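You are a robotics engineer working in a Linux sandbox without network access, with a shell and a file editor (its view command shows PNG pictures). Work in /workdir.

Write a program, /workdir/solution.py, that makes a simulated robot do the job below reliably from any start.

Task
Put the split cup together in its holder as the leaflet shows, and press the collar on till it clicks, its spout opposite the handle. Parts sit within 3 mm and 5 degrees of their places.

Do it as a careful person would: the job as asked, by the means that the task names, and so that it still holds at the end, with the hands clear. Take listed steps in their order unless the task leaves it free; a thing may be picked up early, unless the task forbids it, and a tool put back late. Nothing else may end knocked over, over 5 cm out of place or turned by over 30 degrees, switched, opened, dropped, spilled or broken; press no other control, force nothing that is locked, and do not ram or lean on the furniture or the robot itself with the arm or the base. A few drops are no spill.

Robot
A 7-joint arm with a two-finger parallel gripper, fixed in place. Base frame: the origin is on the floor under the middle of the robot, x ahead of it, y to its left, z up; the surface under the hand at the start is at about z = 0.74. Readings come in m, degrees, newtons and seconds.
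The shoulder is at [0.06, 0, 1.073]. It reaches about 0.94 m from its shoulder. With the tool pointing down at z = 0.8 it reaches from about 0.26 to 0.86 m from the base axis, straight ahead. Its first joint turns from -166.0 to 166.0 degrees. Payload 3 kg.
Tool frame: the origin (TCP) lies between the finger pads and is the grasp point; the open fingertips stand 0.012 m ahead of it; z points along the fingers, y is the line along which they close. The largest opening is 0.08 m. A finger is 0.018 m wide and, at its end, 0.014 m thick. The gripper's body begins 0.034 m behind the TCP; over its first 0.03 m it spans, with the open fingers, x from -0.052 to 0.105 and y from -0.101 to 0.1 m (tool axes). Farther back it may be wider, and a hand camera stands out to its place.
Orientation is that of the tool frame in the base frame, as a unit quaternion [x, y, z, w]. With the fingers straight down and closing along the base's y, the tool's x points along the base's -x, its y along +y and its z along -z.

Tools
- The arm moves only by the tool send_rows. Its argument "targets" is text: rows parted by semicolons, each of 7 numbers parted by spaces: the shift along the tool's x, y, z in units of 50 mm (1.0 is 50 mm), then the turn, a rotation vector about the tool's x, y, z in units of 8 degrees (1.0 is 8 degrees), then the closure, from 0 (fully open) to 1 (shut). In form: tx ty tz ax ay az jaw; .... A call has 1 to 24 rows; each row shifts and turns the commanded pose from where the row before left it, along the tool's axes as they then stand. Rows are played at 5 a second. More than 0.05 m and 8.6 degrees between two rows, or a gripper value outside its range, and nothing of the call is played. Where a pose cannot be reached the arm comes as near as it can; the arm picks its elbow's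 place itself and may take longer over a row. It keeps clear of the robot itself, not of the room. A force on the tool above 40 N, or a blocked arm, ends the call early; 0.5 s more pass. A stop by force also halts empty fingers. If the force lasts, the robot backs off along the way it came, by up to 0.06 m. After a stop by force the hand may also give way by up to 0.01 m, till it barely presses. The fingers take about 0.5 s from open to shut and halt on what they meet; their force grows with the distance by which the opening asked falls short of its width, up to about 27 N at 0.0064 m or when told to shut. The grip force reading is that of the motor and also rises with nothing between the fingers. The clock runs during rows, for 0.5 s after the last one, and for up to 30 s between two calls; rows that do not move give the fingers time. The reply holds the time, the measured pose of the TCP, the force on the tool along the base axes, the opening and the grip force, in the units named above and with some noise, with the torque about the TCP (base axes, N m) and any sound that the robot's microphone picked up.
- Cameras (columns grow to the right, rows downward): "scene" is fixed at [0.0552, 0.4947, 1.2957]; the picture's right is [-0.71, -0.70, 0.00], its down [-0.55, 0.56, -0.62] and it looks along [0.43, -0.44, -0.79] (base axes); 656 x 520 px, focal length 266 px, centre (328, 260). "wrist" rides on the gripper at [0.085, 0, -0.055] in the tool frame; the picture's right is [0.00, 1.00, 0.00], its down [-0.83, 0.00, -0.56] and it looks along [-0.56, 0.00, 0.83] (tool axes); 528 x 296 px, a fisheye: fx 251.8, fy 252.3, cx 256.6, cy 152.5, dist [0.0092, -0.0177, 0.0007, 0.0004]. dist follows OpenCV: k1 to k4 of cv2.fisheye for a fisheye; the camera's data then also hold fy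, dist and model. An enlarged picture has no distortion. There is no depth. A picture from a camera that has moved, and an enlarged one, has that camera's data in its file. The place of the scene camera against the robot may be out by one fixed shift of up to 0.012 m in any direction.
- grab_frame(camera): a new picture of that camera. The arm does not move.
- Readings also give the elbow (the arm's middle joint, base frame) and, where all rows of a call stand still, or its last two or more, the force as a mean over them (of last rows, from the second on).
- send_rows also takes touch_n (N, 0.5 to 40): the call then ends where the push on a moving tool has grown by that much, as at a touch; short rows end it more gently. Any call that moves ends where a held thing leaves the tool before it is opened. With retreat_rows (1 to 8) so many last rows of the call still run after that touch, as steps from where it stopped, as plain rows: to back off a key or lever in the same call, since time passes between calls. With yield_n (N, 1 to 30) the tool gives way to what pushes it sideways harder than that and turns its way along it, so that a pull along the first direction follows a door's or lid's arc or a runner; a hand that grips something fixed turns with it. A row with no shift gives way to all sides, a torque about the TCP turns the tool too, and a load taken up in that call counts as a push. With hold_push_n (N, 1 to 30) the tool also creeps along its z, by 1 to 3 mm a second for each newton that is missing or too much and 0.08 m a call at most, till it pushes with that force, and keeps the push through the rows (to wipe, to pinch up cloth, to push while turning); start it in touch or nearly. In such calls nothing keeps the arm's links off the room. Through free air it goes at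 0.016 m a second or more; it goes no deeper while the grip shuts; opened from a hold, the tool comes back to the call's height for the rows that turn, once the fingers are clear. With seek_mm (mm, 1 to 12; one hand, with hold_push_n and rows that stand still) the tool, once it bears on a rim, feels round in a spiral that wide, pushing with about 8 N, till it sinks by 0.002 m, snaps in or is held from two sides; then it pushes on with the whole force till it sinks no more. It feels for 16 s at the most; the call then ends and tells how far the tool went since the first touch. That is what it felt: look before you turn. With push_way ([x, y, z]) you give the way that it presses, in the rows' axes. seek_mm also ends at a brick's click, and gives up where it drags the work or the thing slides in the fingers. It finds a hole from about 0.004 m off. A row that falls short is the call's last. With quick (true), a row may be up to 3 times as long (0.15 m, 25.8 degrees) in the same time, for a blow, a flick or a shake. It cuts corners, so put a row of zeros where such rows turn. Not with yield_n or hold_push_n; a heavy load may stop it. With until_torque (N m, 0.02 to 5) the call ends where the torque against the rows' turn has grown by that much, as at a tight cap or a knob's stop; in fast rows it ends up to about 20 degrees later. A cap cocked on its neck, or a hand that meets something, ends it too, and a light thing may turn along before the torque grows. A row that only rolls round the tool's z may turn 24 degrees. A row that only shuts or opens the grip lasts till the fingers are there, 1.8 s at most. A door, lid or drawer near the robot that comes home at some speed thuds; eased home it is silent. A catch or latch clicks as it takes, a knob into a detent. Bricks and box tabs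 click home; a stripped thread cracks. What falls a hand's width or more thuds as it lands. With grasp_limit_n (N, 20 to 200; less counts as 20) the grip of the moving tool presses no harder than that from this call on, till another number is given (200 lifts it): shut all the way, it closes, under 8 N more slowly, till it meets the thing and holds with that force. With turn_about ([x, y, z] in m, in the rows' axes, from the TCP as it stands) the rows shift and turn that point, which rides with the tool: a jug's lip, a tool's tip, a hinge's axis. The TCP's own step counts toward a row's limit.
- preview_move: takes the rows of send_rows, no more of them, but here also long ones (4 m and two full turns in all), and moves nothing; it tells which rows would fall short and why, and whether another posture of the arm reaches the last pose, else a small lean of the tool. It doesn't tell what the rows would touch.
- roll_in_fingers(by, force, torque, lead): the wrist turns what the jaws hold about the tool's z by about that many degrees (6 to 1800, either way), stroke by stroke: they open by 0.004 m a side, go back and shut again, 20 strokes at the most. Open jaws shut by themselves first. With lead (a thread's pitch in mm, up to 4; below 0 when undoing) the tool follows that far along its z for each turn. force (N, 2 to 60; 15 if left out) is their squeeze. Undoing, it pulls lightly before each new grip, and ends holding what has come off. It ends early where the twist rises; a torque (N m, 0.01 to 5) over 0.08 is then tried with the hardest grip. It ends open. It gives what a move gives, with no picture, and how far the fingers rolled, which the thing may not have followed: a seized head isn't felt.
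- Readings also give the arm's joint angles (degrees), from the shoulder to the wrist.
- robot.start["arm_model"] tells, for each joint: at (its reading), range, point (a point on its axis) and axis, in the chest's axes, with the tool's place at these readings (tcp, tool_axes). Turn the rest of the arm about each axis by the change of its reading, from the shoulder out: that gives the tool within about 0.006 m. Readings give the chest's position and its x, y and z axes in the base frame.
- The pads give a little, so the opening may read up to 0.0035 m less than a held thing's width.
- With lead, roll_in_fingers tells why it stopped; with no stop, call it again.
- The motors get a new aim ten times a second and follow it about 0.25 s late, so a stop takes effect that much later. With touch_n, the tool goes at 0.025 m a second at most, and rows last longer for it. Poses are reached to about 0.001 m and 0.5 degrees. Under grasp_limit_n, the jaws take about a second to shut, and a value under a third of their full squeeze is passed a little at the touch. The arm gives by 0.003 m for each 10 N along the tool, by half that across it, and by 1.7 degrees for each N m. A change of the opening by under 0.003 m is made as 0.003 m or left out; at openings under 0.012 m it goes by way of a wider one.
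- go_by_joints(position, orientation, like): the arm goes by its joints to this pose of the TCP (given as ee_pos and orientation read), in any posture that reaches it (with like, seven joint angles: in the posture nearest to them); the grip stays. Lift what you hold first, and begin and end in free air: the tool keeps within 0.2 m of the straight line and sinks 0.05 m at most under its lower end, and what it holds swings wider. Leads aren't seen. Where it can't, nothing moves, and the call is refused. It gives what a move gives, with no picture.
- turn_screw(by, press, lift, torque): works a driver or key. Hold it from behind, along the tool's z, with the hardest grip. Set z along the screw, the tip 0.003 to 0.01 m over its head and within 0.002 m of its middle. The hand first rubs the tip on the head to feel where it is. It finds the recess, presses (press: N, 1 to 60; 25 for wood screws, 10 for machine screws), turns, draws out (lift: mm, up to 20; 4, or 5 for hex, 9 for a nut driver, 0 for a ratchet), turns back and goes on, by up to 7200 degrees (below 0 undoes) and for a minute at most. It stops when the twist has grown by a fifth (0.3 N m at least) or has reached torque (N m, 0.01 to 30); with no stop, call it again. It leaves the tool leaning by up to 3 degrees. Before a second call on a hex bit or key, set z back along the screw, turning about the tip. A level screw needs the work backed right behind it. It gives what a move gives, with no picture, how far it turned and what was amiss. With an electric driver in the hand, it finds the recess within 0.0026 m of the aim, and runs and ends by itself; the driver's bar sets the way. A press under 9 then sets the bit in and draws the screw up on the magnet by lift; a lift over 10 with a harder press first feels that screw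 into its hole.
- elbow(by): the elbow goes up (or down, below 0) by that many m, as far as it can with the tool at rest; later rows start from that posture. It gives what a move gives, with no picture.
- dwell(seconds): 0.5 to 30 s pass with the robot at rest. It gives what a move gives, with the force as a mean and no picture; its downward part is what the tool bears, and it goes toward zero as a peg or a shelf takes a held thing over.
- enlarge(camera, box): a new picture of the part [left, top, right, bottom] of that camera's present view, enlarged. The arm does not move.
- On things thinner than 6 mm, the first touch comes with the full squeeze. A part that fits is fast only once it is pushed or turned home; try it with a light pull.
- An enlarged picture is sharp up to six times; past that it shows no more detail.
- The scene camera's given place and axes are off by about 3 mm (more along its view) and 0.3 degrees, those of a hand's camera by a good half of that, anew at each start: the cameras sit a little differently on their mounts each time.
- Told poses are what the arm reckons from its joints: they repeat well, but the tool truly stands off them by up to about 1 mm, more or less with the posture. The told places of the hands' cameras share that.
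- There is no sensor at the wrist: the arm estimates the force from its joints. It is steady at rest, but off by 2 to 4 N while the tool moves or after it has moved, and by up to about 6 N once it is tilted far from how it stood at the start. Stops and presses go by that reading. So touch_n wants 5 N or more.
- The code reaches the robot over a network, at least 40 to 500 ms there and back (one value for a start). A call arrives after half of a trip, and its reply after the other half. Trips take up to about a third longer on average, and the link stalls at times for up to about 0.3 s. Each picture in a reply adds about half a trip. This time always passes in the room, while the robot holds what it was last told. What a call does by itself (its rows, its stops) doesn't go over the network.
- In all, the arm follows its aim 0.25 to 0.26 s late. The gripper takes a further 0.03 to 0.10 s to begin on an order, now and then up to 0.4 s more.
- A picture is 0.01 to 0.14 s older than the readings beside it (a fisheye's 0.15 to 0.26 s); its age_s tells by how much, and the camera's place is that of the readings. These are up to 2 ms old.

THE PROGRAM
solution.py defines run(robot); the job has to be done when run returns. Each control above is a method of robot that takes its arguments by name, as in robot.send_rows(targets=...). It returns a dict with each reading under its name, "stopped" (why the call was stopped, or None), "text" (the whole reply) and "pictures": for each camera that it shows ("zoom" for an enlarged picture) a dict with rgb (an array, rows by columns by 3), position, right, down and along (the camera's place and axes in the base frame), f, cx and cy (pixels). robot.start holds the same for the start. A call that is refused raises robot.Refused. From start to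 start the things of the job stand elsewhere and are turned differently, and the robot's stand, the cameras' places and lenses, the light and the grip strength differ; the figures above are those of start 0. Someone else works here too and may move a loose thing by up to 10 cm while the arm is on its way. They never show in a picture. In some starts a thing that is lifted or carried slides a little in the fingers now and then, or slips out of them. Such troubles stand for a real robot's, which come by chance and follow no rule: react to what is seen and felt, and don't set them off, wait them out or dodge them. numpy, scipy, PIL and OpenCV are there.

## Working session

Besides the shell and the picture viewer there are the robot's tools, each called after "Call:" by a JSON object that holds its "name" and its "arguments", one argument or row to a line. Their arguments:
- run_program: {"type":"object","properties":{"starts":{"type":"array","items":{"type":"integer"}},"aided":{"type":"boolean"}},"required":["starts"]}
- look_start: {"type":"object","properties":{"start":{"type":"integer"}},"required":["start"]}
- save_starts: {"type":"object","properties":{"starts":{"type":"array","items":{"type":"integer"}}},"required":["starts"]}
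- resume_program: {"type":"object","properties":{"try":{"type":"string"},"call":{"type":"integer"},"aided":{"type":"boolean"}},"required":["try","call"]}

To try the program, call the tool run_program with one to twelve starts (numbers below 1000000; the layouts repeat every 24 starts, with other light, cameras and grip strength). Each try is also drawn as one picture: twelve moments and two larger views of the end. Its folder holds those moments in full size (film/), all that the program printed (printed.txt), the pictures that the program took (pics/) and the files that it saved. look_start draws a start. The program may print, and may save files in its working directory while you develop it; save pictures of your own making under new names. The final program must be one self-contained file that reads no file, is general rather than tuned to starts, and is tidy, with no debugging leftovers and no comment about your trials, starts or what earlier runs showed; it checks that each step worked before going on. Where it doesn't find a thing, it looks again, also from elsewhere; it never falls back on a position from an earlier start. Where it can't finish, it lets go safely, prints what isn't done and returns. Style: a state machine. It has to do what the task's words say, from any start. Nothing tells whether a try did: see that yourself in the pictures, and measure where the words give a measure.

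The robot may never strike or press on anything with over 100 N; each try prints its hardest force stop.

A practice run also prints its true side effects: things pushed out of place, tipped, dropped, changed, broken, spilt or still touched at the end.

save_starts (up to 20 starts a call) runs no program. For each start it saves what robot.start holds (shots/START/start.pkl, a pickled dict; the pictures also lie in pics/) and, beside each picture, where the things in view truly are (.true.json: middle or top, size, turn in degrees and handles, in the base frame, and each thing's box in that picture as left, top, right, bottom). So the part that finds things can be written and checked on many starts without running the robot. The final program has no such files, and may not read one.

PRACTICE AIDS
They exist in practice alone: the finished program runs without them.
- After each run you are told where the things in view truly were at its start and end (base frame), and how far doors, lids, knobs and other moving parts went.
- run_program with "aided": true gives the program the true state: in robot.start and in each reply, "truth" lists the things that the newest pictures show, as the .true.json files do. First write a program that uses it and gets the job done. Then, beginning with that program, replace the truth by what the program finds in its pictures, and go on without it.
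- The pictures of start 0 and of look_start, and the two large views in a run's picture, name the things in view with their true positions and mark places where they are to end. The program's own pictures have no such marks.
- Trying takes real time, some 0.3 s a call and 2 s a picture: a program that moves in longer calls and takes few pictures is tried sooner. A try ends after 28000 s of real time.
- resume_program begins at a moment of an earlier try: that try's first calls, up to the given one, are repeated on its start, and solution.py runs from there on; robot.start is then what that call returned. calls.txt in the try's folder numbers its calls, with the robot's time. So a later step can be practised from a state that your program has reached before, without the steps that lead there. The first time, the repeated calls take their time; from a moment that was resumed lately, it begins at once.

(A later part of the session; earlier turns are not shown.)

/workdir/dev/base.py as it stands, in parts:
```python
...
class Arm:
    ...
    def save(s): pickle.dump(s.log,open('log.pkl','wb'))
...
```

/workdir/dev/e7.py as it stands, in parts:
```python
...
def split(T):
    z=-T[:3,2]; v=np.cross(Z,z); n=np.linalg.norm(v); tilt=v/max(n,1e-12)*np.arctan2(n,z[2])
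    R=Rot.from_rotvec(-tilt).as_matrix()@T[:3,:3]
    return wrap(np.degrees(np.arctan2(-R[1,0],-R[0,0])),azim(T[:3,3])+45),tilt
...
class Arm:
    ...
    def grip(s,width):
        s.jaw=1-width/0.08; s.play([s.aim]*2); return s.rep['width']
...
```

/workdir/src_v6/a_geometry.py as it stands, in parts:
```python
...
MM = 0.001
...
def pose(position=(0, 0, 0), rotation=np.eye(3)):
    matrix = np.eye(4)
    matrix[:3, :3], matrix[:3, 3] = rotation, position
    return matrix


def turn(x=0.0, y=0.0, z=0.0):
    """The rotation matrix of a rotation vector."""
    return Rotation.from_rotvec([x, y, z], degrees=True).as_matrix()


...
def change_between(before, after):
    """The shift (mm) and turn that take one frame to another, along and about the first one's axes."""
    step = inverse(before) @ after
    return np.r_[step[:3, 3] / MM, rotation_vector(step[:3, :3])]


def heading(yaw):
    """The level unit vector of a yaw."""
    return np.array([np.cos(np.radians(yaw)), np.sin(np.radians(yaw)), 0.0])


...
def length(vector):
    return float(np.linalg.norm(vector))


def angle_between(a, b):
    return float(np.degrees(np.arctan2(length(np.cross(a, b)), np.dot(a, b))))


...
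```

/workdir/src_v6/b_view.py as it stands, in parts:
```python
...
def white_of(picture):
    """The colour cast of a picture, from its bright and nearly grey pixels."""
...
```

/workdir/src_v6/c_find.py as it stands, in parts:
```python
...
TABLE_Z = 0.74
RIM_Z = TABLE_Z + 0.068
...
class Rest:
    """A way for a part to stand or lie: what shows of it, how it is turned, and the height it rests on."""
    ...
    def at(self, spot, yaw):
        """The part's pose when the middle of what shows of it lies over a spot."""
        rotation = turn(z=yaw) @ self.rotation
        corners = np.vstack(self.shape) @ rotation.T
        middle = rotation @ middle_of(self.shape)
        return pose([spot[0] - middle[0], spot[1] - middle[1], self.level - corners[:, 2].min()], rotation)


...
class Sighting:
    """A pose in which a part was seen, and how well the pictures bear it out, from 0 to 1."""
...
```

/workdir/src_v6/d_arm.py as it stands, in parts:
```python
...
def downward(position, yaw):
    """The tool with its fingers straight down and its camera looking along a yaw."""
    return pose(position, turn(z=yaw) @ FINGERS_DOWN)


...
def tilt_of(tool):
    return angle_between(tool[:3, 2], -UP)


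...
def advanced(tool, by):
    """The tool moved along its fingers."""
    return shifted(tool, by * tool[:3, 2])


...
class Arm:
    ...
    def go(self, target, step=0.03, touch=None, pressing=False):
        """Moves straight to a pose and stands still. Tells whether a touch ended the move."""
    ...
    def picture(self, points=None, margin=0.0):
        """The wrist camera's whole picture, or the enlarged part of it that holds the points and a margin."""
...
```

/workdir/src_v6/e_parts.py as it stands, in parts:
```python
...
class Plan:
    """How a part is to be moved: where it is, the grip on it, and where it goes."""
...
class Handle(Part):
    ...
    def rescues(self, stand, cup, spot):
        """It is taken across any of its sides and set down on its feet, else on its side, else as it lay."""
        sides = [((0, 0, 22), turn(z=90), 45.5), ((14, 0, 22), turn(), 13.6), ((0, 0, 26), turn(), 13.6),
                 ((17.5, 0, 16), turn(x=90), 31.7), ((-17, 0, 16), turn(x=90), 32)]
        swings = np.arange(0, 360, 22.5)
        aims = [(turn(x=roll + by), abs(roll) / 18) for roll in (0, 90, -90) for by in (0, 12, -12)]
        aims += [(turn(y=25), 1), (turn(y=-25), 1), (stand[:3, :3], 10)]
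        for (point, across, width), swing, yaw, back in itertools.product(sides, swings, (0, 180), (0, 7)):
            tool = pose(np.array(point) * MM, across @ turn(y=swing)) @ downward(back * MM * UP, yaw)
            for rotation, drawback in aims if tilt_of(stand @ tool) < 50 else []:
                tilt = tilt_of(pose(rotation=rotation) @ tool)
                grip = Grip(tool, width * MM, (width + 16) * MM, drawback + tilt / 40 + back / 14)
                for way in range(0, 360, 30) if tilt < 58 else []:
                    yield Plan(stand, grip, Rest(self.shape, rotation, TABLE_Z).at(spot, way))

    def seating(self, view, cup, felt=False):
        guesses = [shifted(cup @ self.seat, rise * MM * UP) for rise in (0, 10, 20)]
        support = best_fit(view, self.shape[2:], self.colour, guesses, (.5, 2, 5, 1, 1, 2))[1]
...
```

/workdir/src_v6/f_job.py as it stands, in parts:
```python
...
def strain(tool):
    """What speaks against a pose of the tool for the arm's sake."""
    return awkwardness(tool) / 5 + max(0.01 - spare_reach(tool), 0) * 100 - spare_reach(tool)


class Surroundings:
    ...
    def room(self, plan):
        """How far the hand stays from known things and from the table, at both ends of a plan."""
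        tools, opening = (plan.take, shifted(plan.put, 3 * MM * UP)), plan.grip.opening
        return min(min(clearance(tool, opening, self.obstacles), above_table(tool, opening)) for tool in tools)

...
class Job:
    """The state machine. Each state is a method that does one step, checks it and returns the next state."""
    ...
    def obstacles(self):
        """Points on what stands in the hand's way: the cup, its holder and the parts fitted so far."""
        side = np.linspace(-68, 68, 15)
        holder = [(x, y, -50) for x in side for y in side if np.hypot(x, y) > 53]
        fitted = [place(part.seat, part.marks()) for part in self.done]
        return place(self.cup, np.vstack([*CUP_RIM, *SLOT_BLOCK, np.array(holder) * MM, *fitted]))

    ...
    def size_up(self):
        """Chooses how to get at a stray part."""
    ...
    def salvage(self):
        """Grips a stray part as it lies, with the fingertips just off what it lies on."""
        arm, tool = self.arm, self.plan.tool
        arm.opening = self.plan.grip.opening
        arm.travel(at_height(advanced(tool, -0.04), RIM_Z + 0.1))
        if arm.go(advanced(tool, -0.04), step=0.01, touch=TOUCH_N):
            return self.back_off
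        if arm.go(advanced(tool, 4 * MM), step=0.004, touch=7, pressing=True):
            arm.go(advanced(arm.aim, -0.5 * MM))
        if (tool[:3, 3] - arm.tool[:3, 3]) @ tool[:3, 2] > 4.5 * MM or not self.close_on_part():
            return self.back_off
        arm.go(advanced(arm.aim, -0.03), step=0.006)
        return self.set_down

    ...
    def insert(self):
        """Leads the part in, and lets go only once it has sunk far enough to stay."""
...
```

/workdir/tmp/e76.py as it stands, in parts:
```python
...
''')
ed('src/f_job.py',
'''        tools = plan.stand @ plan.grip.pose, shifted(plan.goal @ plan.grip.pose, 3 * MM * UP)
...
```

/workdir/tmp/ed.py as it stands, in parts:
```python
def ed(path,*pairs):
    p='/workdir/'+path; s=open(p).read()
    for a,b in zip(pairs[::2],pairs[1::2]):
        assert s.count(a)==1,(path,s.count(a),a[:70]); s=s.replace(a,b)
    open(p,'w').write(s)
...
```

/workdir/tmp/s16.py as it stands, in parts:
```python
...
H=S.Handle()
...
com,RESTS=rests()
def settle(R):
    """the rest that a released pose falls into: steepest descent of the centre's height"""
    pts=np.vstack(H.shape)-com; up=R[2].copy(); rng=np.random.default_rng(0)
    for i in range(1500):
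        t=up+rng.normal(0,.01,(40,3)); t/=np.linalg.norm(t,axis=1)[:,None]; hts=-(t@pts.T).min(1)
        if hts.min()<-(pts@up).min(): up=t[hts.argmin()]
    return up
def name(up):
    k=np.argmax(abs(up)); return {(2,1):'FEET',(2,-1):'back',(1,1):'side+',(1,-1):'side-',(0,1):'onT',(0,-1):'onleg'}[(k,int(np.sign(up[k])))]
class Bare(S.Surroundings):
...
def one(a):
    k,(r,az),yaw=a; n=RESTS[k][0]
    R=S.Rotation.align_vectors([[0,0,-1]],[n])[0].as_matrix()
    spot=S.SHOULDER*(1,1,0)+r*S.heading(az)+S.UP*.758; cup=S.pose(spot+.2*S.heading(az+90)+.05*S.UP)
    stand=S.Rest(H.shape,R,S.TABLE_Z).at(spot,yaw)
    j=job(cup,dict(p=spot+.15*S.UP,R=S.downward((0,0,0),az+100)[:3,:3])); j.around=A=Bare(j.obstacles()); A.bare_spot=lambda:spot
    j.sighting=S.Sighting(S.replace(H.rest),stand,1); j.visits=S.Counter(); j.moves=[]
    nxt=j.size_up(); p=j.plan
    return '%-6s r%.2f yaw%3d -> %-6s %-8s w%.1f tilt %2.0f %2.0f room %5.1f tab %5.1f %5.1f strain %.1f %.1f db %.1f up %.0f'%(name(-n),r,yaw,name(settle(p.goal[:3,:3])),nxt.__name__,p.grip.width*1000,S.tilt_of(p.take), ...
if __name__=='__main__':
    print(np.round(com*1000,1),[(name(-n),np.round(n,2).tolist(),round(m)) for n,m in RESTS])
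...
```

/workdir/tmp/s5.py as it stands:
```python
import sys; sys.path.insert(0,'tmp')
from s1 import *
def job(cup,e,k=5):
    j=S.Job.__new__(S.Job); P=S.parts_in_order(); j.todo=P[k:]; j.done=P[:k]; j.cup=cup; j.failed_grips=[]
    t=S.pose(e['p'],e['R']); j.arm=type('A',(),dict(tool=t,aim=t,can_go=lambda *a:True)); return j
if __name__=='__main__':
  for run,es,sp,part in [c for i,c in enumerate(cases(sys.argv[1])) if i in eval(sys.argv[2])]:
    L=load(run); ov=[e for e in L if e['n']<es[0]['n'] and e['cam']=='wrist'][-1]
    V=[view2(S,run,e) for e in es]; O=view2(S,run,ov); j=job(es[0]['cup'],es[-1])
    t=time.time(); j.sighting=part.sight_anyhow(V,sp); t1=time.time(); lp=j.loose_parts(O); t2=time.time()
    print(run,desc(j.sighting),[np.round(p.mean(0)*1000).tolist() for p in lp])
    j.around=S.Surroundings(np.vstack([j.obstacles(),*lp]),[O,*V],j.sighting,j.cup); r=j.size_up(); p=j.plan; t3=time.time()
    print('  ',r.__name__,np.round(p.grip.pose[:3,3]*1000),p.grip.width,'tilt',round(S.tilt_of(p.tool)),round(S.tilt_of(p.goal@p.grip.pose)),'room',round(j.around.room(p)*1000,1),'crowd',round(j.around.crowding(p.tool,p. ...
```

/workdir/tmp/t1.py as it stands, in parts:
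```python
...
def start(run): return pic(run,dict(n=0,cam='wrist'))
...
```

```bash
cd /workdir && cat runs/067_start346/out.txt | cut -c1-170 | head -120
```

```text
gauge long divider #1 t0 Q [26.5, 24.6, 54.8, 105.4, -22.8, 61.6, 14.7]
   cup [254.7, 736.8] 0.0 mount [-0.6, 0.6, -1.1]
inspect long divider #8 t856 Q [41.6, 60.2, 52.6, 73.1, -47.6, 68.9, -69.3]
   cup [254.6, 736.1] 0.1 mount [-0.6, 0.6, -1.1]
find handle #10 t858 Q [40.3, 61.7, 53.6, 70.8, -48.8, 70.2, -85.9]
search handle #10 t858 Q [40.3, 61.7, 53.6, 70.8, -48.8, 70.2, -85.9]
   sight t179 n90 [344.0, 581.0, 756.0] -128.0 0.93
size_up handle #18 t875 Q [12.6, 47.3, 59.8, 101.3, -47.0, 60.3, -74.4]
   plan [14.0, 0.0, 22.0] w 0.0136 tilt 1.0 goal [344.0, 580.0, 772.0]
salvage handle #19 t875 Q [12.6, 47.3, 59.8, 101.3, -47.0, 60.3, -74.4]
     . 11 None z 908.3 aim 908.0 [-0.5, 1.1, -1.4] w 0.0301
     . 13 10 z 790.3 aim 790.3 [0.3, 0.9, 0.3] w 0.0301
     . 12 7 z 752.7 aim 746.3 [1.0, -0.7, -0.1] w 0.0301
   touch [-0.2, 0.7, -6.4] [1.0, -0.7, -0.1]
     . 2 None z 752.7 aim 753.2 [1.0, -0.3, -0.9] w 0.0301
     . 2 None z 752.7 aim 753.0 [1.4, -0.8, -1.1] w 0.0137
     . 6 None z 783.2 aim 783.0 [-0.4, -0.9, -1.5] w 0.0137
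set_down handle #25 t894 Q [14.1, 62.6, 57.4, 101.9, -64.9, 56.6, -132.0]
     . 4 None z 856.5 aim 855.9 [-0.6, 0.0, -1.2] w 0.0137
     . 2 None z 856.3 aim 855.9 [-0.5, 0.4, -1.2] w 0.0137
     . 9 10 z 782.5 aim 782.8 [0.9, 0.2, -0.4] w 0.0137
     . 9 10 z 752.9 aim 751.8 [-1.0, -1.2, 3.9] w 0.0137
     . 2 None z 752.9 aim 751.8 [-0.5, -0.2, -0.5] w 0.0295
     . 3 None z 781.1 aim 781.8 [-0.5, 2.4, -0.6] w 0.0295
     . 4 None z 857.2 aim 858.0 [-0.6, 0.1, -1.3] w 0.0295
search handle #32 t907 Q [10.0, 56.3, 63.7, 104.1, -58.8, 60.9, -134.5]
   sight t179 n90 [345.0, 581.0, 756.0] -128.0 0.9
size_up handle #41 t927 Q [12.6, 46.9, 59.4, 101.4, -46.2, 60.2, -74.7]
   plan [14.0, 0.0, 22.0] w 0.0136 tilt 1.0 goal [345.0, 580.0, 772.0]
salvage handle #42 t927 Q [12.6, 46.9, 59.4, 101.4, -46.2, 60.2, -74.7]
     . 11 None z 908.3 aim 908.0 [-0.3, 1.1, -0.1] w 0.0295
     . 13 10 z 790.5 aim 790.3 [-0.9, 0.1, 0.0] w 0.0295
     . 13 7 z 752.7 aim 746.3 [1.0, 1.5, 0.6] w 0.0295
   touch [0.4, 0.1, -6.4] [1.0, 1.5, 0.6]
     . 2 None z 752.7 aim 753.2 [0.6, 1.7, 0.3] w 0.0295
     . 2 None z 752.7 aim 753.0 [0.3, 1.6, 0.0] w 0.0137
     . 7 None z 782.5 aim 783.0 [0.5, 0.6, -1.4] w 0.0137
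set_down handle #48 t947 Q [14.2, 62.8, 57.2, 101.4, -64.0, 56.6, -133.2]
   STOP stopped in row 4: the held thing left the tool; the commanded pose is now the measured one [0.3372, 0.5697, 0.856] [0.5, 1.7, -1.3]
     . 4 None z 856.0 aim 855.9 [0.5, 1.7, -1.3] w 0.0
recover handle #49 t949 Q [10.1, 57.1, 63.9, 103.5, -59.0, 61.8, -134.9]
inspect handle #50 t950 Q [8.7, 54.5, 66.6, 103.7, -56.3, 64.0, -135.9]
   cup [254.0, 736.4] 0.33 mount [-0.6, 0.6, -1.1]
find handle #52 t952 Q [39.9, 62.4, 54.7, 70.7, -50.2, 70.8, -85.7]
search handle #52 t952 Q [39.9, 62.4, 54.7, 70.7, -50.2, 70.8, -85.7]
   sight t89 n2 [419.0, 568.0, 748.0] -46.0 0.96
size_up handle #60 t970 Q [9.5, 49.3, 58.5, 97.1, -47.2, 61.7, -74.8]
   plan [0.0, 6.0, 25.0] w 0.0455 tilt 22.0 goal [341.0, 579.0, 742.0]
salvage handle #61 t970 Q [9.5, 49.3, 58.5, 97.1, -47.2, 61.7, -74.8]
     . 21 None z 907.2 aim 908.0 [1.3, 0.3, -1.2] w 0.0617
     . 13 10 z 791.2 aim 791.8 [1.1, 2.0, -0.4] w 0.0617
     . 12 7 z 756.2 aim 751.0 [0.4, 0.7, -1.7] w 0.0617
   touch [-0.2, -0.8, -5.6] [0.4, 0.7, -1.7]
     . 2 None z 756.1 aim 756.7 [0.3, -0.1, -1.9] w 0.0619
     . 2 None z 756.3 aim 756.4 [-0.5, 0.8, -1.5] w 0.0454
     . 7 None z 783.8 aim 784.3 [0.9, 1.1, -1.5] w 0.0454
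set_down handle #67 t995
     . 4 None z 858.7 aim 858.7 [-0.3, 0.9, -1.9] w 0.0454
   STOP stopped in row 24: the held thing left the tool; the commanded pose is now the measured one [0.3511, 0.5742, 0.859] [0.8, -0.1, -1.8]
     . 30 None z 859.0 aim 858.7 [0.8, -0.1, -1.8] w 0.0
recover handle #69 t1002
inspect handle #70 t1003
   cup [254.5, 736.2] 0.15 mount [-0.6, 0.6, -1.1]
find handle #72 t1006
search handle #72 t1006
   sight t90 n178 [302.0, 636.0, 747.0] -69.0 0.89
size_up handle #80 t1023
   plan [18.0, -7.0, 16.0] w 0.0317 tilt 2.0 goal [331.0, 588.0, 748.0]
salvage handle #81 t1023
     . 10 None z 907.1 aim 908.0 [-0.3, 0.0, -2.0] w 0.0473
     . 13 10 z 793.0 aim 793.7 [0.2, 1.6, -1.1] w 0.0473
     . 12 7 z 753.1 aim 749.7 [0.4, 0.5, 0.7] w 0.0475
   touch [0.6, 0.7, -3.4] [0.4, 0.5, 0.7]
     . 2 None z 753.2 aim 753.6 [0.5, 0.6, 0.0] w 0.0475
     . 2 None z 753.3 aim 753.4 [0.9, 0.5, -0.4] w 0.0315
     . 7 None z 783.3 aim 783.4 [-0.9, 1.0, -2.0] w 0.0315
set_down handle #87 t1046
     . 4 None z 857.1 aim 856.6 [-1.1, 0.9, -1.6] w 0.0315
     . 9 None z 856.7 aim 856.6 [0.4, 0.2, -2.3] w 0.0315
     . 9 10 z 784.4 aim 784.5 [1.3, 0.2, 0.0] w 0.0315
     . 9 10 z 753.7 aim 753.5 [0.2, 0.8, 0.8] w 0.0315
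     . 2 None z 753.3 aim 753.5 [0.3, -0.1, -1.3] w 0.0475
     . 2 None z 783.0 aim 783.5 [0.1, 0.0, 0.2] w 0.0475
     . 4 None z 858.6 aim 858.0 [1.1, 1.1, -1.5] w 0.0475
search handle #94 t1060
   sight t90 n179 [344.0, 581.0, 747.0] -120.0 0.94
size_up handle #103 t1076
   plan [-0.0, -6.0, 25.0] w 0.0455 tilt 22.0 goal [342.0, 578.0, 742.0]
salvage handle #104 t1076
     . 7 None z 907.6 aim 908.0 [-0.7, 0.7, -2.2] w 0.0616
     . 13 10 z 790.9 aim 790.9 [-1.2, -0.2, -0.9] w 0.0616
     . 13 7 z 755.7 aim 750.2 [-0.3, 2.4, 0.4] w 0.0616
   touch [0.0, -0.2, -6.0] [-0.3, 2.4, 0.4]
     . 2 None z 755.8 aim 756.2 [-0.9, 2.7, -0.1] w 0.0616
     . 2 None z 755.7 aim 756.0 [-0.5, 2.1, -1.2] w 0.0454
     . 6 None z 783.9 aim 783.8 [-1.0, 0.6, -2.5] w 0.0454
set_down handle #110 t1099
     . 4 None z 859.2 aim 859.2 [-1.5, 1.9, -2.1] w 0.0454
     . 20 None z 858.8 aim 859.2 [0.4, 0.7, -1.7] w 0.0454
     . 8 10 z 798.3 aim 798.4 [1.2, -0.7, -0.2] w 0.0454
     . 9 10 z 768.4 aim 767.4 [1.3, 0.3, -1.1] w 0.0454
   touch [0.4, -0.2, -1.2] [1.3, 0.3, -1.1]
     . 2 None z 768.3 aim 768.4 [1.5, 0.4, -1.4] w 0.0614
     . 3 None z 785.0 aim 785.4 [1.8, 0.4, -1.6] w 0.0614
     . 4 None z 858.2 aim 858.0 [1.5, 1.3, -2.1] w 0.0614
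give_up handle #117 t1115
Not done: handle, collar
END t1116 calls 118
```

```bash
cd /workdir && cat tmp/ed.py && cd tmp && cat > e_70.py <<'P'
from ed import ed
ed('../src/e_parts.py',
'''        """It is taken across any of its sides and set down on its feet, else on its side, else as it lay."""
''','''        """It is taken across any of its sides and left on its feet, else on its side, else just turned round."""
''',
'''        aims = [(turn(x=roll + by), abs(roll) / 18) for roll in (0, 90, -90) for by in (0, 12, -12)]
        aims += [(turn(y=25), 1), (turn(y=-25), 1), (stand[:3, :3], 10)]
''','''        # Let go at a slant, it drops the rest of the way onto its feet or its side.
        aims = [(turn(x=roll), 0) for roll in (0, 12, -12)] + [(turn(y=25), 1), (turn(y=-25), 1)]
        aims += [(turn(x=roll), 5) for roll in (90, -90, 105, -105, 120, -120)] + [(stand[:3, :3], 10)]
''',
'''                for way in range(0, 360, 30) if tilt < 58 else []:
                    yield Plan(stand, grip, Rest(self.shape, rotation, TABLE_Z).at(spot, way))
''','''                for way in range(0, 360, 30) if tilt < 58 else []:
                    goal = Rest(self.shape, rotation, TABLE_Z).at(spot, way)
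                    if length(change_between(stand, goal)[3:]) > 55:
                        yield Plan(stand, grip, goal)
''')
P
python3 e_70.py && cd .. && cat > tmp/s17.py <<'P'
# multi-step: does the planner bring the handle onto its feet from each rest?
import sys; sys.path.insert(0,'tmp')
from s16 import *
def chain(a):
    k,(r,az),yaw=a; n=RESTS[k][0]
    R=S.Rotation.align_vectors([[0,0,-1]],[n])[0].as_matrix()
    spot=S.SHOULDER*(1,1,0)+r*S.heading(az)+S.UP*.758; cup=S.pose(spot+.2*S.heading(az+90)+.05*S.UP)
    stand=S.Rest(H.shape,R,S.TABLE_Z).at(spot,yaw); out='%-6s r%.2f yaw%3d'%(name(-n),r,yaw)
    for i in range(5):
        j=job(cup,dict(p=spot+.15*S.UP,R=S.downward((0,0,0),az+100)[:3,:3])); j.around=A=Bare(j.obstacles()); A.bare_spot=lambda:spot
        j.sighting=S.Sighting(S.replace(H.rest),stand,1)
        nxt=j.size_up(); p=j.plan; up=settle(p.goal[:3,:3])
        out+=' | %s %s w%.0f t%.0f/%.0f rm%.1f st%.1f up%.0f'%(nxt.__name__[:4],name(up),p.grip.width*1000,S.tilt_of(p.take),S.tilt_of(p.put),A.room(p)*1000,S.strain(p.take),S.angle_between(S.UP,p.goal[:3,2]))
        if name(up)=='FEET' or nxt.__name__=='drag': break
        fix=S.Rotation.align_vectors([[0,0,1]],[p.goal[:3,:3]@up])[0].as_matrix()
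        stand=S.Rest(H.shape,fix@p.goal[:3,:3],S.TABLE_Z).at(spot,0)
    return out
if __name__=='__main__':
    jobs=[(k,ra,y) for k in range(len(RESTS)) if name(-RESTS[k][0]) in sys.argv[1].split(',') for ra in ((.45,30),(.72,0)) for y in range(0,360,40)]
    with Pool() as P: print('\n'.join(P.map(chain,jobs)))
P
time python3 tmp/s17.py back,side+
```

```text
def ed(path,*pairs):
    p='/workdir/'+path; s=open(p).read()
    for a,b in zip(pairs[::2],pairs[1::2]):
        assert s.count(a)==1,(path,s.count(a),a[:70]); s=s.replace(a,b)
    open(p,'w').write(s)
def between(path,a,b,new):
    p='/workdir/'+path; s=open(p).read(); assert s.count(a)==1,(path,s.count(a),a); i=s.index(a); j=s.index(b,i+1) if b else len(s)
    open(p,'w').write(s[:i]+new+s[j:])Traceback (most recent call last):
  File "/workdir/tmp/e_70.py", line 2, in <module>
    ed('../src/e_parts.py',
    ~~^^^^^^^^^^^^^^^^^^^^^
    '''        """It is taken across any of its sides and set down on its feet, else on its side, else as it lay."""
    ^^^^^^^^^^^^^^^^^^^^^^^^^^^^^^^^^^^^^^^^^^^^^^^^^^^^^^^^^^^^^^^^^^^^^^^^^^^^^^^^^^^^^^^^^^^^^^^^^^^^^^^^^^^^^^^^
    ...<13 lines>...
                            yield Plan(stand, grip, goal)
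                            ^^^^^^^^^^^^^^^^^^^^^^^^^^^^^
    ''')
    ^^^^
  File "/workdir/tmp/ed.py", line 2, in ed
    p='/workdir/'+path; s=open(p).read()
                          ~~~~^^^
FileNotFoundError: [Errno 2] No such file or directory: '/workdir/../src/e_parts.py'
python3.13: can't open file '/workdir/tmp/tmp/s17.py': [Errno 2] No such file or directory

real	0m0.014s
user	0m0.010s
sys	0m0.003s
```

```bash
cd /workdir/tmp && sed -i "s#'../src/#'src/#" e_70.py && python3 e_70.py && cd .. && cat > tmp/s17.py <<'P'
# multi-step: does the planner bring the handle onto its feet from each rest?
import sys; sys.path.insert(0,'tmp')
from s16 import *
def chain(a):
    k,(r,az),yaw=a; n=RESTS[k][0]
    R=S.Rotation.align_vectors([[0,0,-1]],[n])[0].as_matrix()
    spot=S.SHOULDER*(1,1,0)+r*S.heading(az)+S.UP*.758; cup=S.pose(spot+.2*S.heading(az+90)+.05*S.UP)
    stand=S.Rest(H.shape,R,S.TABLE_Z).at(spot,yaw); out='%-6s r%.2f yaw%3d'%(name(-n),r,yaw)
    for i in range(5):
        j=job(cup,dict(p=spot+.15*S.UP,R=S.downward((0,0,0),az+100)[:3,:3])); j.around=A=Bare(j.obstacles()); A.bare_spot=lambda:spot
        j.sighting=S.Sighting(S.replace(H.rest),stand,1)
        nxt=j.size_up(); p=j.plan; up=settle(p.goal[:3,:3])
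        out+=' | %s %s w%.0f t%.0f/%.0f rm%.1f st%.1f up%.0f'%(nxt.__name__[:4],name(up),p.grip.width*1000,S.tilt_of(p.take),S.tilt_of(p.put),A.room(p)*1000,S.strain(p.take),S.angle_between(S.UP,p.goal[:3,2]))
        if name(up)=='FEET' or nxt.__name__=='drag': break
        fix=S.Rotation.align_vectors([[0,0,1]],[p.goal[:3,:3]@up])[0].as_matrix()
        stand=S.Rest(H.shape,fix@p.goal[:3,:3],S.TABLE_Z).at(spot,0)
    return out
if __name__=='__main__':
    jobs=[(k,ra,y) for k in range(len(RESTS)) if name(-RESTS[k][0]) in sys.argv[1].split(',') for ra in ((.45,30),(.72,0)) for y in range(0,360,40)]
    with Pool() as P: print('\n'.join(P.map(chain,jobs)))
P
time python3 tmp/s17.py back,side+
```

```text
side+  r0.45 yaw  0 | salv FEET w46 t23/55 rm-2.4 st-0.4 up12
side+  r0.45 yaw 40 | salv FEET w46 t23/55 rm-2.4 st-0.3 up12
side+  r0.45 yaw 80 | salv FEET w46 t23/55 rm-2.4 st-0.3 up12
side+  r0.45 yaw120 | salv FEET w46 t23/55 rm-2.4 st0.4 up12
side+  r0.45 yaw160 | salv side+ w32 t2/0 rm1.6 st-0.4 up90 | salv FEET w46 t23/55 rm-2.4 st-0.4 up12
side+  r0.45 yaw200 | salv side+ w46 t2/0 rm1.1 st-0.3 up90 | salv FEET w46 t23/55 rm-2.4 st-0.4 up12
side+  r0.45 yaw240 | salv FEET w46 t23/55 rm-2.4 st-0.4 up12
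side+  r0.45 yaw280 | salv FEET w46 t23/55 rm-2.4 st-0.4 up12
side+  r0.45 yaw320 | salv FEET w46 t23/55 rm-2.4 st-0.4 up12
side+  r0.72 yaw  0 | salv FEET w46 t23/55 rm-2.4 st-0.1 up12
side+  r0.72 yaw 40 | salv FEET w46 t23/55 rm-2.4 st-0.0 up12
side+  r0.72 yaw 80 | salv side+ w32 t2/0 rm2.6 st-0.1 up90 | salv FEET w46 t23/55 rm-2.4 st-0.1 up12
side+  r0.72 yaw120 | salv side+ w32 t2/0 rm2.6 st-0.1 up90 | salv FEET w46 t23/55 rm-2.4 st-0.1 up12
side+  r0.72 yaw160 | salv side+ w46 t2/0 rm1.1 st-0.1 up90 | salv FEET w46 t23/55 rm-2.4 st-0.1 up12
side+  r0.72 yaw200 | salv FEET w46 t23/55 rm-2.4 st-0.1 up12
side+  r0.72 yaw240 | salv FEET w46 t23/55 rm-2.4 st-0.1 up12
side+  r0.72 yaw280 | salv FEET w46 t23/55 rm-2.4 st-0.1 up12
side+  r0.72 yaw320 | salv FEET w46 t23/55 rm-2.4 st-0.1 up12
back   r0.45 yaw  0 | salv side- w46 t22/38 rm1.6 st-0.4 up120 | salv FEET w46 t23/55 rm-2.4 st-0.3 up12
back   r0.45 yaw 40 | salv side- w46 t22/38 rm1.6 st-0.3 up120 | salv FEET w46 t23/55 rm-2.4 st-0.3 up12
back   r0.45 yaw 80 | salv side- w46 t22/38 rm1.6 st-0.3 up120 | salv FEET w46 t23/55 rm-2.4 st-0.3 up12
back   r0.45 yaw120 | salv side+ w46 t23/38 rm1.6 st-0.4 up120 | salv FEET w46 t23/55 rm-2.4 st-0.3 up12
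back   r0.45 yaw160 | salv side+ w46 t23/38 rm1.6 st-0.4 up120 | salv FEET w46 t23/55 rm-2.4 st-0.3 up12
back   r0.45 yaw200 | salv side+ w46 t23/38 rm1.6 st-0.3 up120 | salv FEET w46 t23/55 rm-2.4 st-0.3 up12
back   r0.45 yaw240 | salv side+ w46 t23/38 rm1.6 st-0.3 up120 | salv FEET w46 t23/55 rm-2.4 st-0.3 up12
back   r0.45 yaw280 | salv side- w46 t22/38 rm1.6 st-0.4 up120 | salv FEET w46 t23/55 rm-2.4 st-0.3 up12
back   r0.45 yaw320 | salv side- w46 t22/38 rm1.6 st-0.4 up120 | salv FEET w46 t23/55 rm-2.4 st-0.3 up12
back   r0.72 yaw  0 | salv side- w46 t22/38 rm1.6 st-0.1 up120 | salv FEET w46 t23/55 rm-2.4 st1.0 up12
back   r0.72 yaw 40 | salv side- w46 t22/38 rm1.6 st-0.0 up120 | salv FEET w46 t23/55 rm-2.4 st1.0 up12
back   r0.72 yaw 80 | salv side+ w46 t23/38 rm1.6 st-0.1 up120 | salv FEET w46 t23/55 rm-2.4 st1.5 up12
back   r0.72 yaw120 | salv side+ w46 t23/38 rm1.6 st-0.1 up120 | salv FEET w46 t23/55 rm-2.4 st1.5 up12
back   r0.72 yaw160 | salv side+ w46 t23/38 rm1.6 st-0.1 up120 | salv FEET w46 t23/55 rm-2.4 st1.5 up12
back   r0.72 yaw200 | salv side+ w46 t23/38 rm1.6 st-0.0 up120 | salv FEET w46 t23/55 rm-2.4 st1.5 up12
back   r0.72 yaw240 | salv side- w46 t22/38 rm1.6 st-0.1 up120 | salv FEET w46 t23/55 rm-2.4 st1.0 up12
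back   r0.72 yaw280 | salv side- w46 t22/38 rm1.6 st-0.1 up120 | salv FEET w46 t23/55 rm-2.4 st1.0 up12
back   r0.72 yaw320 | salv side- w46 t22/38 rm1.6 st-0.1 up120 | salv FEET w46 t23/55 rm-2.4 st1.0 up12
real	0m49.905s
user	1m31.900s
sys	0m0.092s
```

```bash
cd /workdir/tmp && python3 - <<'P'
from ed import ed
ed('src/e_parts.py','swings, (0, 180), (0, 7)):','swings, (0, 180), (0, 9)):','tilt / 40 + back / 14)','tilt / 40 + back / 18)')
P
cd .. && python3 tmp/s17.py back,side-,onT,onleg | awk '{k=$1; $1="";$2="";$3=""; print k,$0}' | sed -E 's/ +[0-9]+ \|/ |/; s/st-?[0-9.]+//g' | sort | uniq -c; python3 - <<'P'
for r in ('065_start344','065_start346'):
    L=[l.split() for l in open('/workdir/runs/%s/calls.txt'%r) if l[0].isdigit()]
    t=0; o=''
    for n,tt,_,nm in L[:380]:
        o+=('%s[%s] '%(nm[:4],n) if nm[:4]!='send' else '%.1f '%(float(tt)-t))+('\n' if nm[:4]=='grab' else ''); t=float(tt)
    print(r); print(o)
P
```

```text
      7 back    | salv side+ w46 t23/38 rm3.4  up120 | salv FEET w46 t23/55 rm-0.5  up12
      5 back    | salv side- w46 t22/38 rm3.4  up120 | salv FEET w46 t23/55 rm-0.5  up12
      1 back | salv side+ w46 t23/38 rm3.4  up120 | salv FEET w46 t23/55 rm-0.5  up12
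      5 back | salv side- w46 t22/38 rm3.4  up120 | salv FEET w46 t23/55 rm-0.5  up12
      4 onT    | salv FEET w14 t22/42 rm-0.8  up25
      4 onT    | salv FEET w14 t22/42 rm8.2  up25
      4 onT    | salv FEET w14 t22/42 rm9.0  up25
      3 onT | salv FEET w14 t22/42 rm8.2  up25
      3 onT | salv FEET w14 t22/42 rm9.0  up25
     11 onleg    | salv FEET w14 t22/42 rm7.6  up25
      1 onleg    | salv FEET w14 t45/20 rm6.9  up25
      1 onleg | drag FEET w14 t22/42 rm-3.9  up25
      2 onleg | salv FEET w14 t22/42 rm7.6  up25
      1 onleg | salv FEET w14 t45/20 rm1.2  up25
      2 onleg | salv FEET w14 t45/20 rm6.9  up25
      9 side-    | salv FEET w46 t23/55 rm-0.5  up12
      1 side-    | salv FEET w46 t45/33 rm-3.1  up12
      1 side-    | salv side- w32 t2/0 rm3.6  up90 | salv FEET w46 t23/55 rm-0.5  up12
      1 side-    | salv side- w32 t2/0 rm4.6  up90 | salv FEET w46 t23/55 rm-0.5  up12
      4 side- | salv FEET w46 t23/55 rm-0.5  up12
      2 side- | salv FEET w46 t45/33 rm-3.1  up12
065_start344
prev[1] 3.3 go_b[3] grab[4] 
1.3 grab[6] 
grab[7] 
2.4 enla[9] 3.8 enla[11] 5.7 1.3 enla[14] 1.5 enla[16] 4.1 grab[18] 
4.2 enla[20] 2.4 3.5 1.3 enla[24] 1.9 1.5 enla[27] 2.4 enla[29] enla[30] 1.2 2.7 3.1 1.3 1.3 1.1 1.1 1.3 enla[39] 4.0 grab[41] 
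4.3 enla[43] 2.6 3.4 1.3 enla[47] 1.9 1.5 enla[50] 2.4 enla[52] enla[53] 1.2 2.7 2.9 1.3 1.1 1.1 1.2 1.3 enla[62] 4.1 grab[64] 
4.1 enla[66] 2.5 3.5 1.3 enla[70] 1.8 1.5 enla[73] 1.3 2.0 enla[76] enla[77] 1.2 2.7 1.1 1.1 1.1 1.1 3.7 1.3 1.2 1.2 1.2 1.1 enla[90] 4.1 grab[92] 
4.0 enla[94] 2.4 3.5 1.3 enla[98] 1.9 1.5 enla[101] 2.2 enla[103] enla[104] 1.3 2.7 2.9 1.2 1.1 1.1 1.1 1.3 enla[113] 4.1 grab[115] 
4.0 enla[117] 2.3 3.4 1.3 enla[121] 1.8 1.5 enla[124] 2.3 enla[126] enla[127] 1.2 2.7 2.9 1.1 1.1 1.1 1.3 1.1 enla[136] 4.0 grab[138] 
3.2 enla[140] 2.3 4.5 1.3 enla[144] 1.8 1.6 1.1 4.7 enla[149] 4.0 grab[151] 
4.6 enla[153] 4.5 enla[155] 4.5 enla[157] prev[158] 1.5 5.4 3.1 1.0 1.9 1.3 3.7 2.5 1.7 1.3 1.5 1.1 3.1 grab[172] 
4.6 enla[174] 4.4 enla[176] 4.5 enla[178] prev[179] 3.2 1.5 1.5 5.5 1.5 1.1 2.7 grab[187] 
4.5 enla[189] 4.2 enla[191] 4.5 enla[193] 7.1 enla[195] 2.4 4.5 1.3 enla[199] 1.9 1.5 enla[202] 4.8 enla[204] enla[205] 1.2 2.7 1.1 1.1 3.5 1.7 1.3 1.2 1.3 1.3 enla[216] 4.0 grab[218] 
3.4 enla[220] 2.5 4.3 1.3 enla[224] 2.1 1.5 enla[227] 2.9 enla[229] enla[230] 1.2 2.7 1.9 1.7 1.3 1.1 1.1 1.5 enla[239] 3.9 1.3 2.3 1.7 1.3 1.3 1.3 1.5 3.7 enla[249] 1.7 
065_start346
3.9 go_b[2] grab[3] 
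1.2 grab[5] 
grab[6] 
2.2 enla[8] 3.5 enla[10] 5.6 1.4 enla[13] 1.6 enla[15] 4.2 grab[17] 
3.3 enla[19] 2.4 3.5 1.2 enla[23] 1.8 1.4 enla[26] 5.7 1.2 enla[29] enla[30] 1.2 2.6 2.8 1.2 1.4 1.0 1.2 1.1 enla[39] 4.2 grab[41] 
3.5 enla[43] 2.4 3.4 1.3 enla[47] 1.7 1.5 enla[50] 5.6 1.2 enla[53] enla[54] 1.1 2.6 2.9 1.2 1.3 1.0 1.2 1.2 enla[63] 4.2 grab[65] 
3.4 enla[67] 2.4 3.5 1.2 enla[71] 1.8 1.4 enla[74] 5.5 1.3 enla[77] enla[78] 1.1 2.7 1.0 1.0 2.8 1.3 1.2 1.0 1.0 1.1 enla[89] 4.4 grab[91] 
3.2 enla[93] 2.5 3.4 1.2 enla[97] 1.7 1.5 enla[100] 5.5 1.3 enla[103] enla[104] 1.1 2.6 2.9 1.2 1.0 1.0 1.2 1.3 enla[113] 4.2 grab[115] 
3.2 enla[117] 2.2 3.4 1.2 enla[121] 1.8 1.4 enla[124] 5.6 1.2 enla[127] enla[128] 1.1 2.6 2.9 1.2 1.0 1.1 1.2 1.0 enla[137] 4.3 grab[139] 
3.1 enla[141] 2.7 4.4 1.3 enla[145] 1.8 1.4 enla[148] 2.7 1.0 1.9 enla[152] 4.3 grab[154] 
4.5 enla[156] 4.0 enla[158] 4.4 enla[160] prev[161] 1.4 5.3 3.0 1.2 1.9 1.4 3.5 3.8 2.4 1.2 1.1 1.4 1.2 5.4 grab[176] 
4.2 enla[178] 3.9 enla[180] 4.3 enla[182] prev[183] 2.8 5.5 3.0 1.0 1.2 1.9 1.4 1.1 3.7 2.5 1.2 1.0 1.4 1.2 5.5 grab[199] 
4.3 enla[201] 3.7 enla[203] 4.3 enla[205] prev[206] 2.8 5.5 3.2 1.0 1.2 1.9 1.4 1.0 3.7 2.4 1.3 1.0 1.4 1.2 5.5 grab[222] 
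4.2 enla[224] 3.8 enla[226] 4.3 enla[228] prev[229] 2.8 5.6 2.9 1.1 1.2 1.9 1.4 1.1 3.7 2.4 1.2 1.0 1.5 1.2 5.4 grab[245] 
4.2 enla[247] 3.7 enla[249] 4.3 enla[251] prev[252] 1.6 5.3 3.0 1.2 1.8 1.5 5.2 3.7 2.5 1.2 1.0 1.4 1.0 3.5 grab[267] 
4.1 enla[269] 3.9 enla[271] 4.4 enla[273] prev[274] 1.2 5.5 3.2 1.0 1.3 2.0 1.4 5.6 1.2 3.7 2.5 1.2 1.0 1.4 1.3 3.4 grab[291] 
4.2 enla[293] 3.6 enla[295] 4.3 enla[297] prev[298] 1.3 5.2 3.3 1.2 2.0 1.4 2.7 3.7 2.4 1.2 1.0 1.5 1.0 5.4 grab[313] 
4.2 enla[315] 3.7 enla[317] 4.3 enla[319] prev[320] 1.6 5.5 3.0 1.1 1.2 2.0 1.4 3.5 3.6 2.5 1.2 1.0 1.4 1.3 2.0 grab[336] 
4.2 enla[338] 3.9 enla[340] 4.4 enla[342] prev[343] 1.6 5.3 3.0 0.9 1.8 1.2 3.8 2.5 1.3 1.2 1.4 1.2 2.9 grab[357] 
4.2 enla[359] 3.6 enla[361] 4.3 enla[363] prev[364] 7.2 0.8 1.7 1.4 5.4 1.5 1.2 3.0 grab[373] 
4.3 enla[375] 3.7 enla[377] 4.4 enla[379] prev[380] 
```

```bash
cd /workdir && cat > solution.py <<'P'
def run(robot):
    print(robot.start["text"][:600])
P
sed -n 158,188p runs/065_start344/calls.txt | tr '\n' ';'
```

```text
158 254.6 s preview_move;159 256.1 s send_rows;160 261.5 s send_rows;161 264.6 s send_rows;162 265.6 s send_rows;163 267.5 s send_rows;164 268.8 s send_rows;165 272.5 s send_rows;166 275.0 s send_rows;167 276.7 s send_rows;168 278.0 s send_rows;169 279.5 s send_rows;170 280.6 s send_rows;171 283.7 s send_rows;172 283.9 s grab_frame;173 288.5 s send_rows;174 288.7 s enlarge;175 293.1 s send_rows;176 293.3 s enlarge;177 297.8 s send_rows;178 297.9 s enlarge;179 303.3 s preview_move;180 306.5 s send_rows;181 308.0 s send_rows;182 309.5 s send_rows;183 315.0 s send_rows;184 316.5 s send_rows;185 317.6 s send_rows;186 320.3 s send_rows;187 320.5 s grab_frame;188 325.0 s send_rows;
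```

Call:
{"name": "resume_program", "arguments": {
  "try": "065_start344",
  "call": 168
}}

```text
start 344: the program ran to its end; ended at 278 s after 0 calls; force stops 1, the hardest at 40 N; side effects: none; picture: runs/068_start344/film.png
truly, at the start (base frame, m): short divider middle [-0.009, 0.803, 0.775], turned -4.0 degrees; medium divider middle [-0.017, 0.707, 0.775], turned -4.0 degrees; long divider middle [-0.007, 0.835, 0.775], turned -4.0 degrees; medium divider middle [-0.012, 0.771, 0.775], turned -4.0 degrees; short divider middle [-0.014, 0.739, 0.775], turned -4.0 degrees; slide-in handle middle [0.35, 0.597, 0.756], turned -129.0 degrees; spout collar middle [0.34, 0.723, 0.752], turned -3.0 degrees; split cup body middle [0.159, 0.737, 0.777], turned 0.0 degrees; slotted block middle [-0.012, 0.771, 0.751], turned -4.0 degrees; pouring strainer middle [-0.245, 0.577, 0.757], turned 0.0 degrees
truly, at the end (base frame, m): short divider middle [0.156, 0.771, 0.779], turned -1.0 degrees; medium divider middle [0.156, 0.754, 0.779], turned -1.0 degrees; long divider middle [0.155, 0.737, 0.779], turned -1.0 degrees; medium divider middle [0.155, 0.72, 0.779], turned -1.0 degrees; short divider middle [0.155, 0.703, 0.779], turned -1.0 degrees; slide-in handle middle [0.409, 0.671, 0.763], turned 52.0 degrees; spout collar middle [0.34, 0.723, 0.752], turned -3.0 degrees; split cup body middle [0.159, 0.737, 0.777], turned -1.0 degrees; split cup leaflet middle [0.13, 1.007, 0.873], turned 1.0 degrees; slotted block middle [-0.01, 0.78, 0.751], turned -5.0 degrees
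time: 278.0
ee_pos: [0.4084, 0.6713, 0.7816]
orientation: [0.946, -0.325, -0.004, -0.003]
contact_force: [-0.9, -0.3, -0.7]
torque: [0.07, -0.11, 0.05]
width: 0.0482
grip_force: 0.0
joint angles: [46.4, 63.0, 24.4, 67.6, -26.3, 54.4, -68.0]
elbow: [0.2531, 0.2521, 1.149]
joints allow a turn about the tool's z of: [210.0, -150.0]
chest position: [-0.0, 0.0, 1.0731]
chest axes: [[1.0, 0.0, 0.0], [0.0, 1.0, 0.0], [0.0, 0.0, 1.0]]
stops so far: 1, the hardest at 40 N
```

Call:
{"name": "resume_program", "arguments": {
  "try": "065_start344",
  "call": 162
}}

```text
start 344: the program ran to its end; ended at 266 s after 0 calls; force stops 1, the hardest at 40 N; side effects: none; picture: runs/069_start344/film.png
truly, at the start (base frame, m): short divider middle [-0.009, 0.803, 0.775], turned -4.0 degrees; medium divider middle [-0.017, 0.707, 0.775], turned -4.0 degrees; long divider middle [-0.007, 0.835, 0.775], turned -4.0 degrees; medium divider middle [-0.012, 0.771, 0.775], turned -4.0 degrees; short divider middle [-0.014, 0.739, 0.775], turned -4.0 degrees; slide-in handle middle [0.35, 0.597, 0.756], turned -129.0 degrees; spout collar middle [0.34, 0.723, 0.752], turned -3.0 degrees; split cup body middle [0.159, 0.737, 0.777], turned 0.0 degrees; slotted block middle [-0.012, 0.771, 0.751], turned -4.0 degrees; pouring strainer middle [-0.245, 0.577, 0.757], turned 0.0 degrees
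truly, at the end (base frame, m): short divider middle [0.156, 0.771, 0.779], turned -1.0 degrees; medium divider middle [0.156, 0.754, 0.779], turned -1.0 degrees; long divider middle [0.155, 0.737, 0.779], turned -1.0 degrees; medium divider middle [0.155, 0.72, 0.779], turned -1.0 degrees; short divider middle [0.155, 0.703, 0.779], turned -1.0 degrees; slide-in handle middle [0.411, 0.673, 0.763], turned 52.0 degrees; spout collar middle [0.34, 0.723, 0.752], turned -3.0 degrees; split cup body middle [0.159, 0.737, 0.777], turned -1.0 degrees; slotted block middle [-0.01, 0.78, 0.751], turned -5.0 degrees; split cup leaflet middle [0.13, 1.007, 0.873], turned 1.0 degrees
time: 265.6
ee_pos: [0.4088, 0.6721, 0.7523]
orientation: [0.945, -0.326, -0.001, 0.001]
contact_force: [-1.3, 0.2, 2.0]
mean force: [-3.34, -3.1, 10.69]
torque: [-0.12, -0.27, 0.13]
width: 0.0428
grip_force: 0.1
joint angles: [47.4, 66.9, 23.8, 64.5, -27.2, 53.8, -67.9]
elbow: [0.252, 0.2578, 1.1269]
joints allow a turn about the tool's z of: [210.0, -150.0]
chest position: [-0.0, -0.0001, 1.0731]
chest axes: [[1.0, 0.0, 0.0], [0.0, 1.0, 0.0001], [0.0, -0.0001, 1.0]]
stops so far: 1, the hardest at 40 N
stopped in row 1: the force on the tool passed its limit at 40 N (the readings are from af
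```

```bash
cd /workdir && python3 - <<'P'
from PIL import Image, ImageDraw
import glob
fs=sorted(glob.glob('runs/065_start344/pics/*.png'))
sel=[f for f in fs if 160<=int(f.split('/')[-1][:3])<=232][:15]
W=5; s=(380,260)
im=Image.new('RGB',(W*s[0],(len(sel)+W-1)//W*s[1]))
for i,f in enumerate(sel):
    p=Image.open(f).convert('RGB'); p.thumbnail(s); d=ImageDraw.Draw(p); d.text((3,3),f.split('/')[-1],fill=(255,0,0)); im.paste(p,(i%W*s[0],i//W*s[1]))
im.save('tmp/a.png'); print(im.size)
P
```

```text
(1900, 780)
```

View /workdir/tmp/a.png

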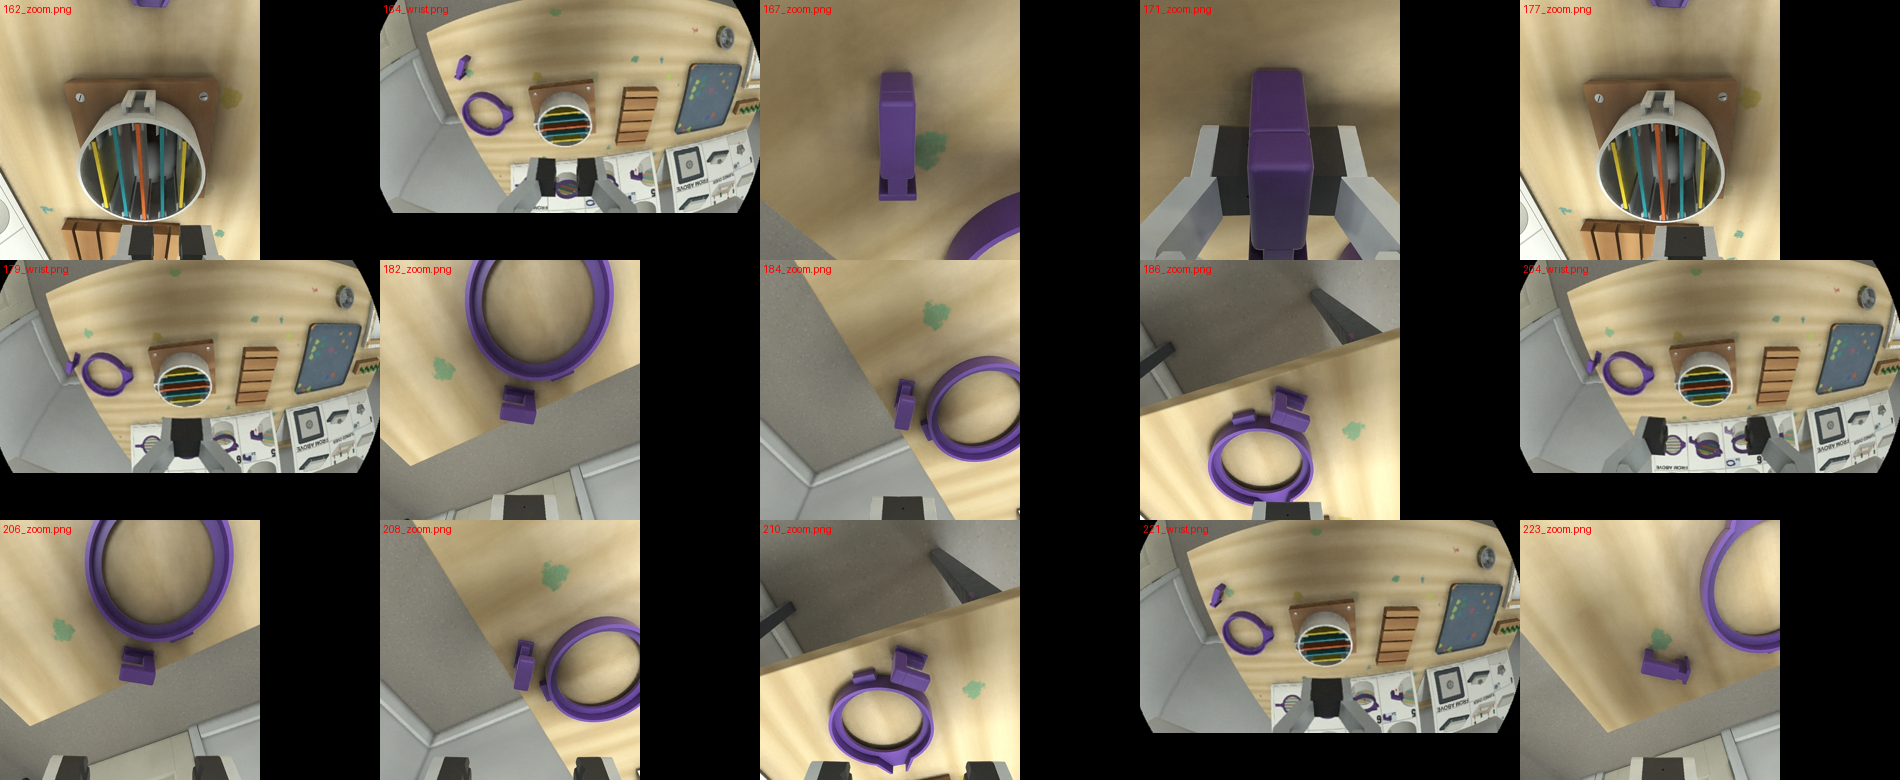

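```bash
cd /workdir/tmp && python3 - <<'P'
from ed import ed
ed('src/f_job.py','''        if arm.go(advanced(tool, 4 * MM), step=0.004, touch=7, pressing=True):
            arm.go(advanced(arm.aim, -0.5 * MM))
''','''        arm.go(advanced(tool, 4 * MM), step=0.004, touch=7, pressing=True)
        arm.go(advanced(arm.tool, -0.5 * MM))
''')
P
cd .. && dev/build.sh && cat >> solution.py <<'P'
def _ready(self):
    self.cup=pose((.2547,.7368,RIM_Z)); self.todo[5].astray=True
    self.arm.white=white_of(self.arm.picture())
    return self.gauge
Job.get_ready=_ready
P
```

```text
1700 solution.py
```

Call:
{"name": "resume_program", "arguments": {
  "try": "065_start346",
  "call": 154
}}

```text
start 346: the program ran to its end; ended at 639 s after 195 calls; force stops 0; side effects: none; picture: runs/070_start346/film.png
truly, at the start (base frame, m): short divider middle [0.092, 0.677, 0.775], turned 3.0 degrees; medium divider middle [0.096, 0.581, 0.775], turned 3.0 degrees; long divider middle [0.09, 0.708, 0.775], turned 3.0 degrees; medium divider middle [0.093, 0.645, 0.775], turned 3.0 degrees; short divider middle [0.095, 0.613, 0.775], turned 3.0 degrees; slide-in handle middle [0.405, 0.606, 0.756], turned -99.0 degrees; spout collar middle [0.437, 0.707, 0.752], turned 180.0 degrees
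truly, at the end (base frame, m): short divider middle [0.255, 0.703, 0.779], turned 180.0 degrees; medium divider middle [0.256, 0.754, 0.779], turned 180.0 degrees; long divider middle [0.255, 0.737, 0.779], turned 180.0 degrees; medium divider middle [0.255, 0.72, 0.779], turned 180.0 degrees; short divider middle [0.256, 0.771, 0.779], turned 180.0 degrees; slide-in handle middle [0.332, 0.737, 0.782], turned 0.0 degrees; spout collar middle [0.251, 0.737, 0.812], turned -1.0 degrees; split cup body middle [0.259, 0.737, 0.777], turned 0.0 degrees; split cup leaflet middle [0.226, 0.955, 0.873], turned 12.0 degrees; slotted block middle [0.093, 0.645, 0.751], turned 3.0 degrees
Done: the dividers and the handle are in their seats, and the collar has clicked. END t639 calls 195
```

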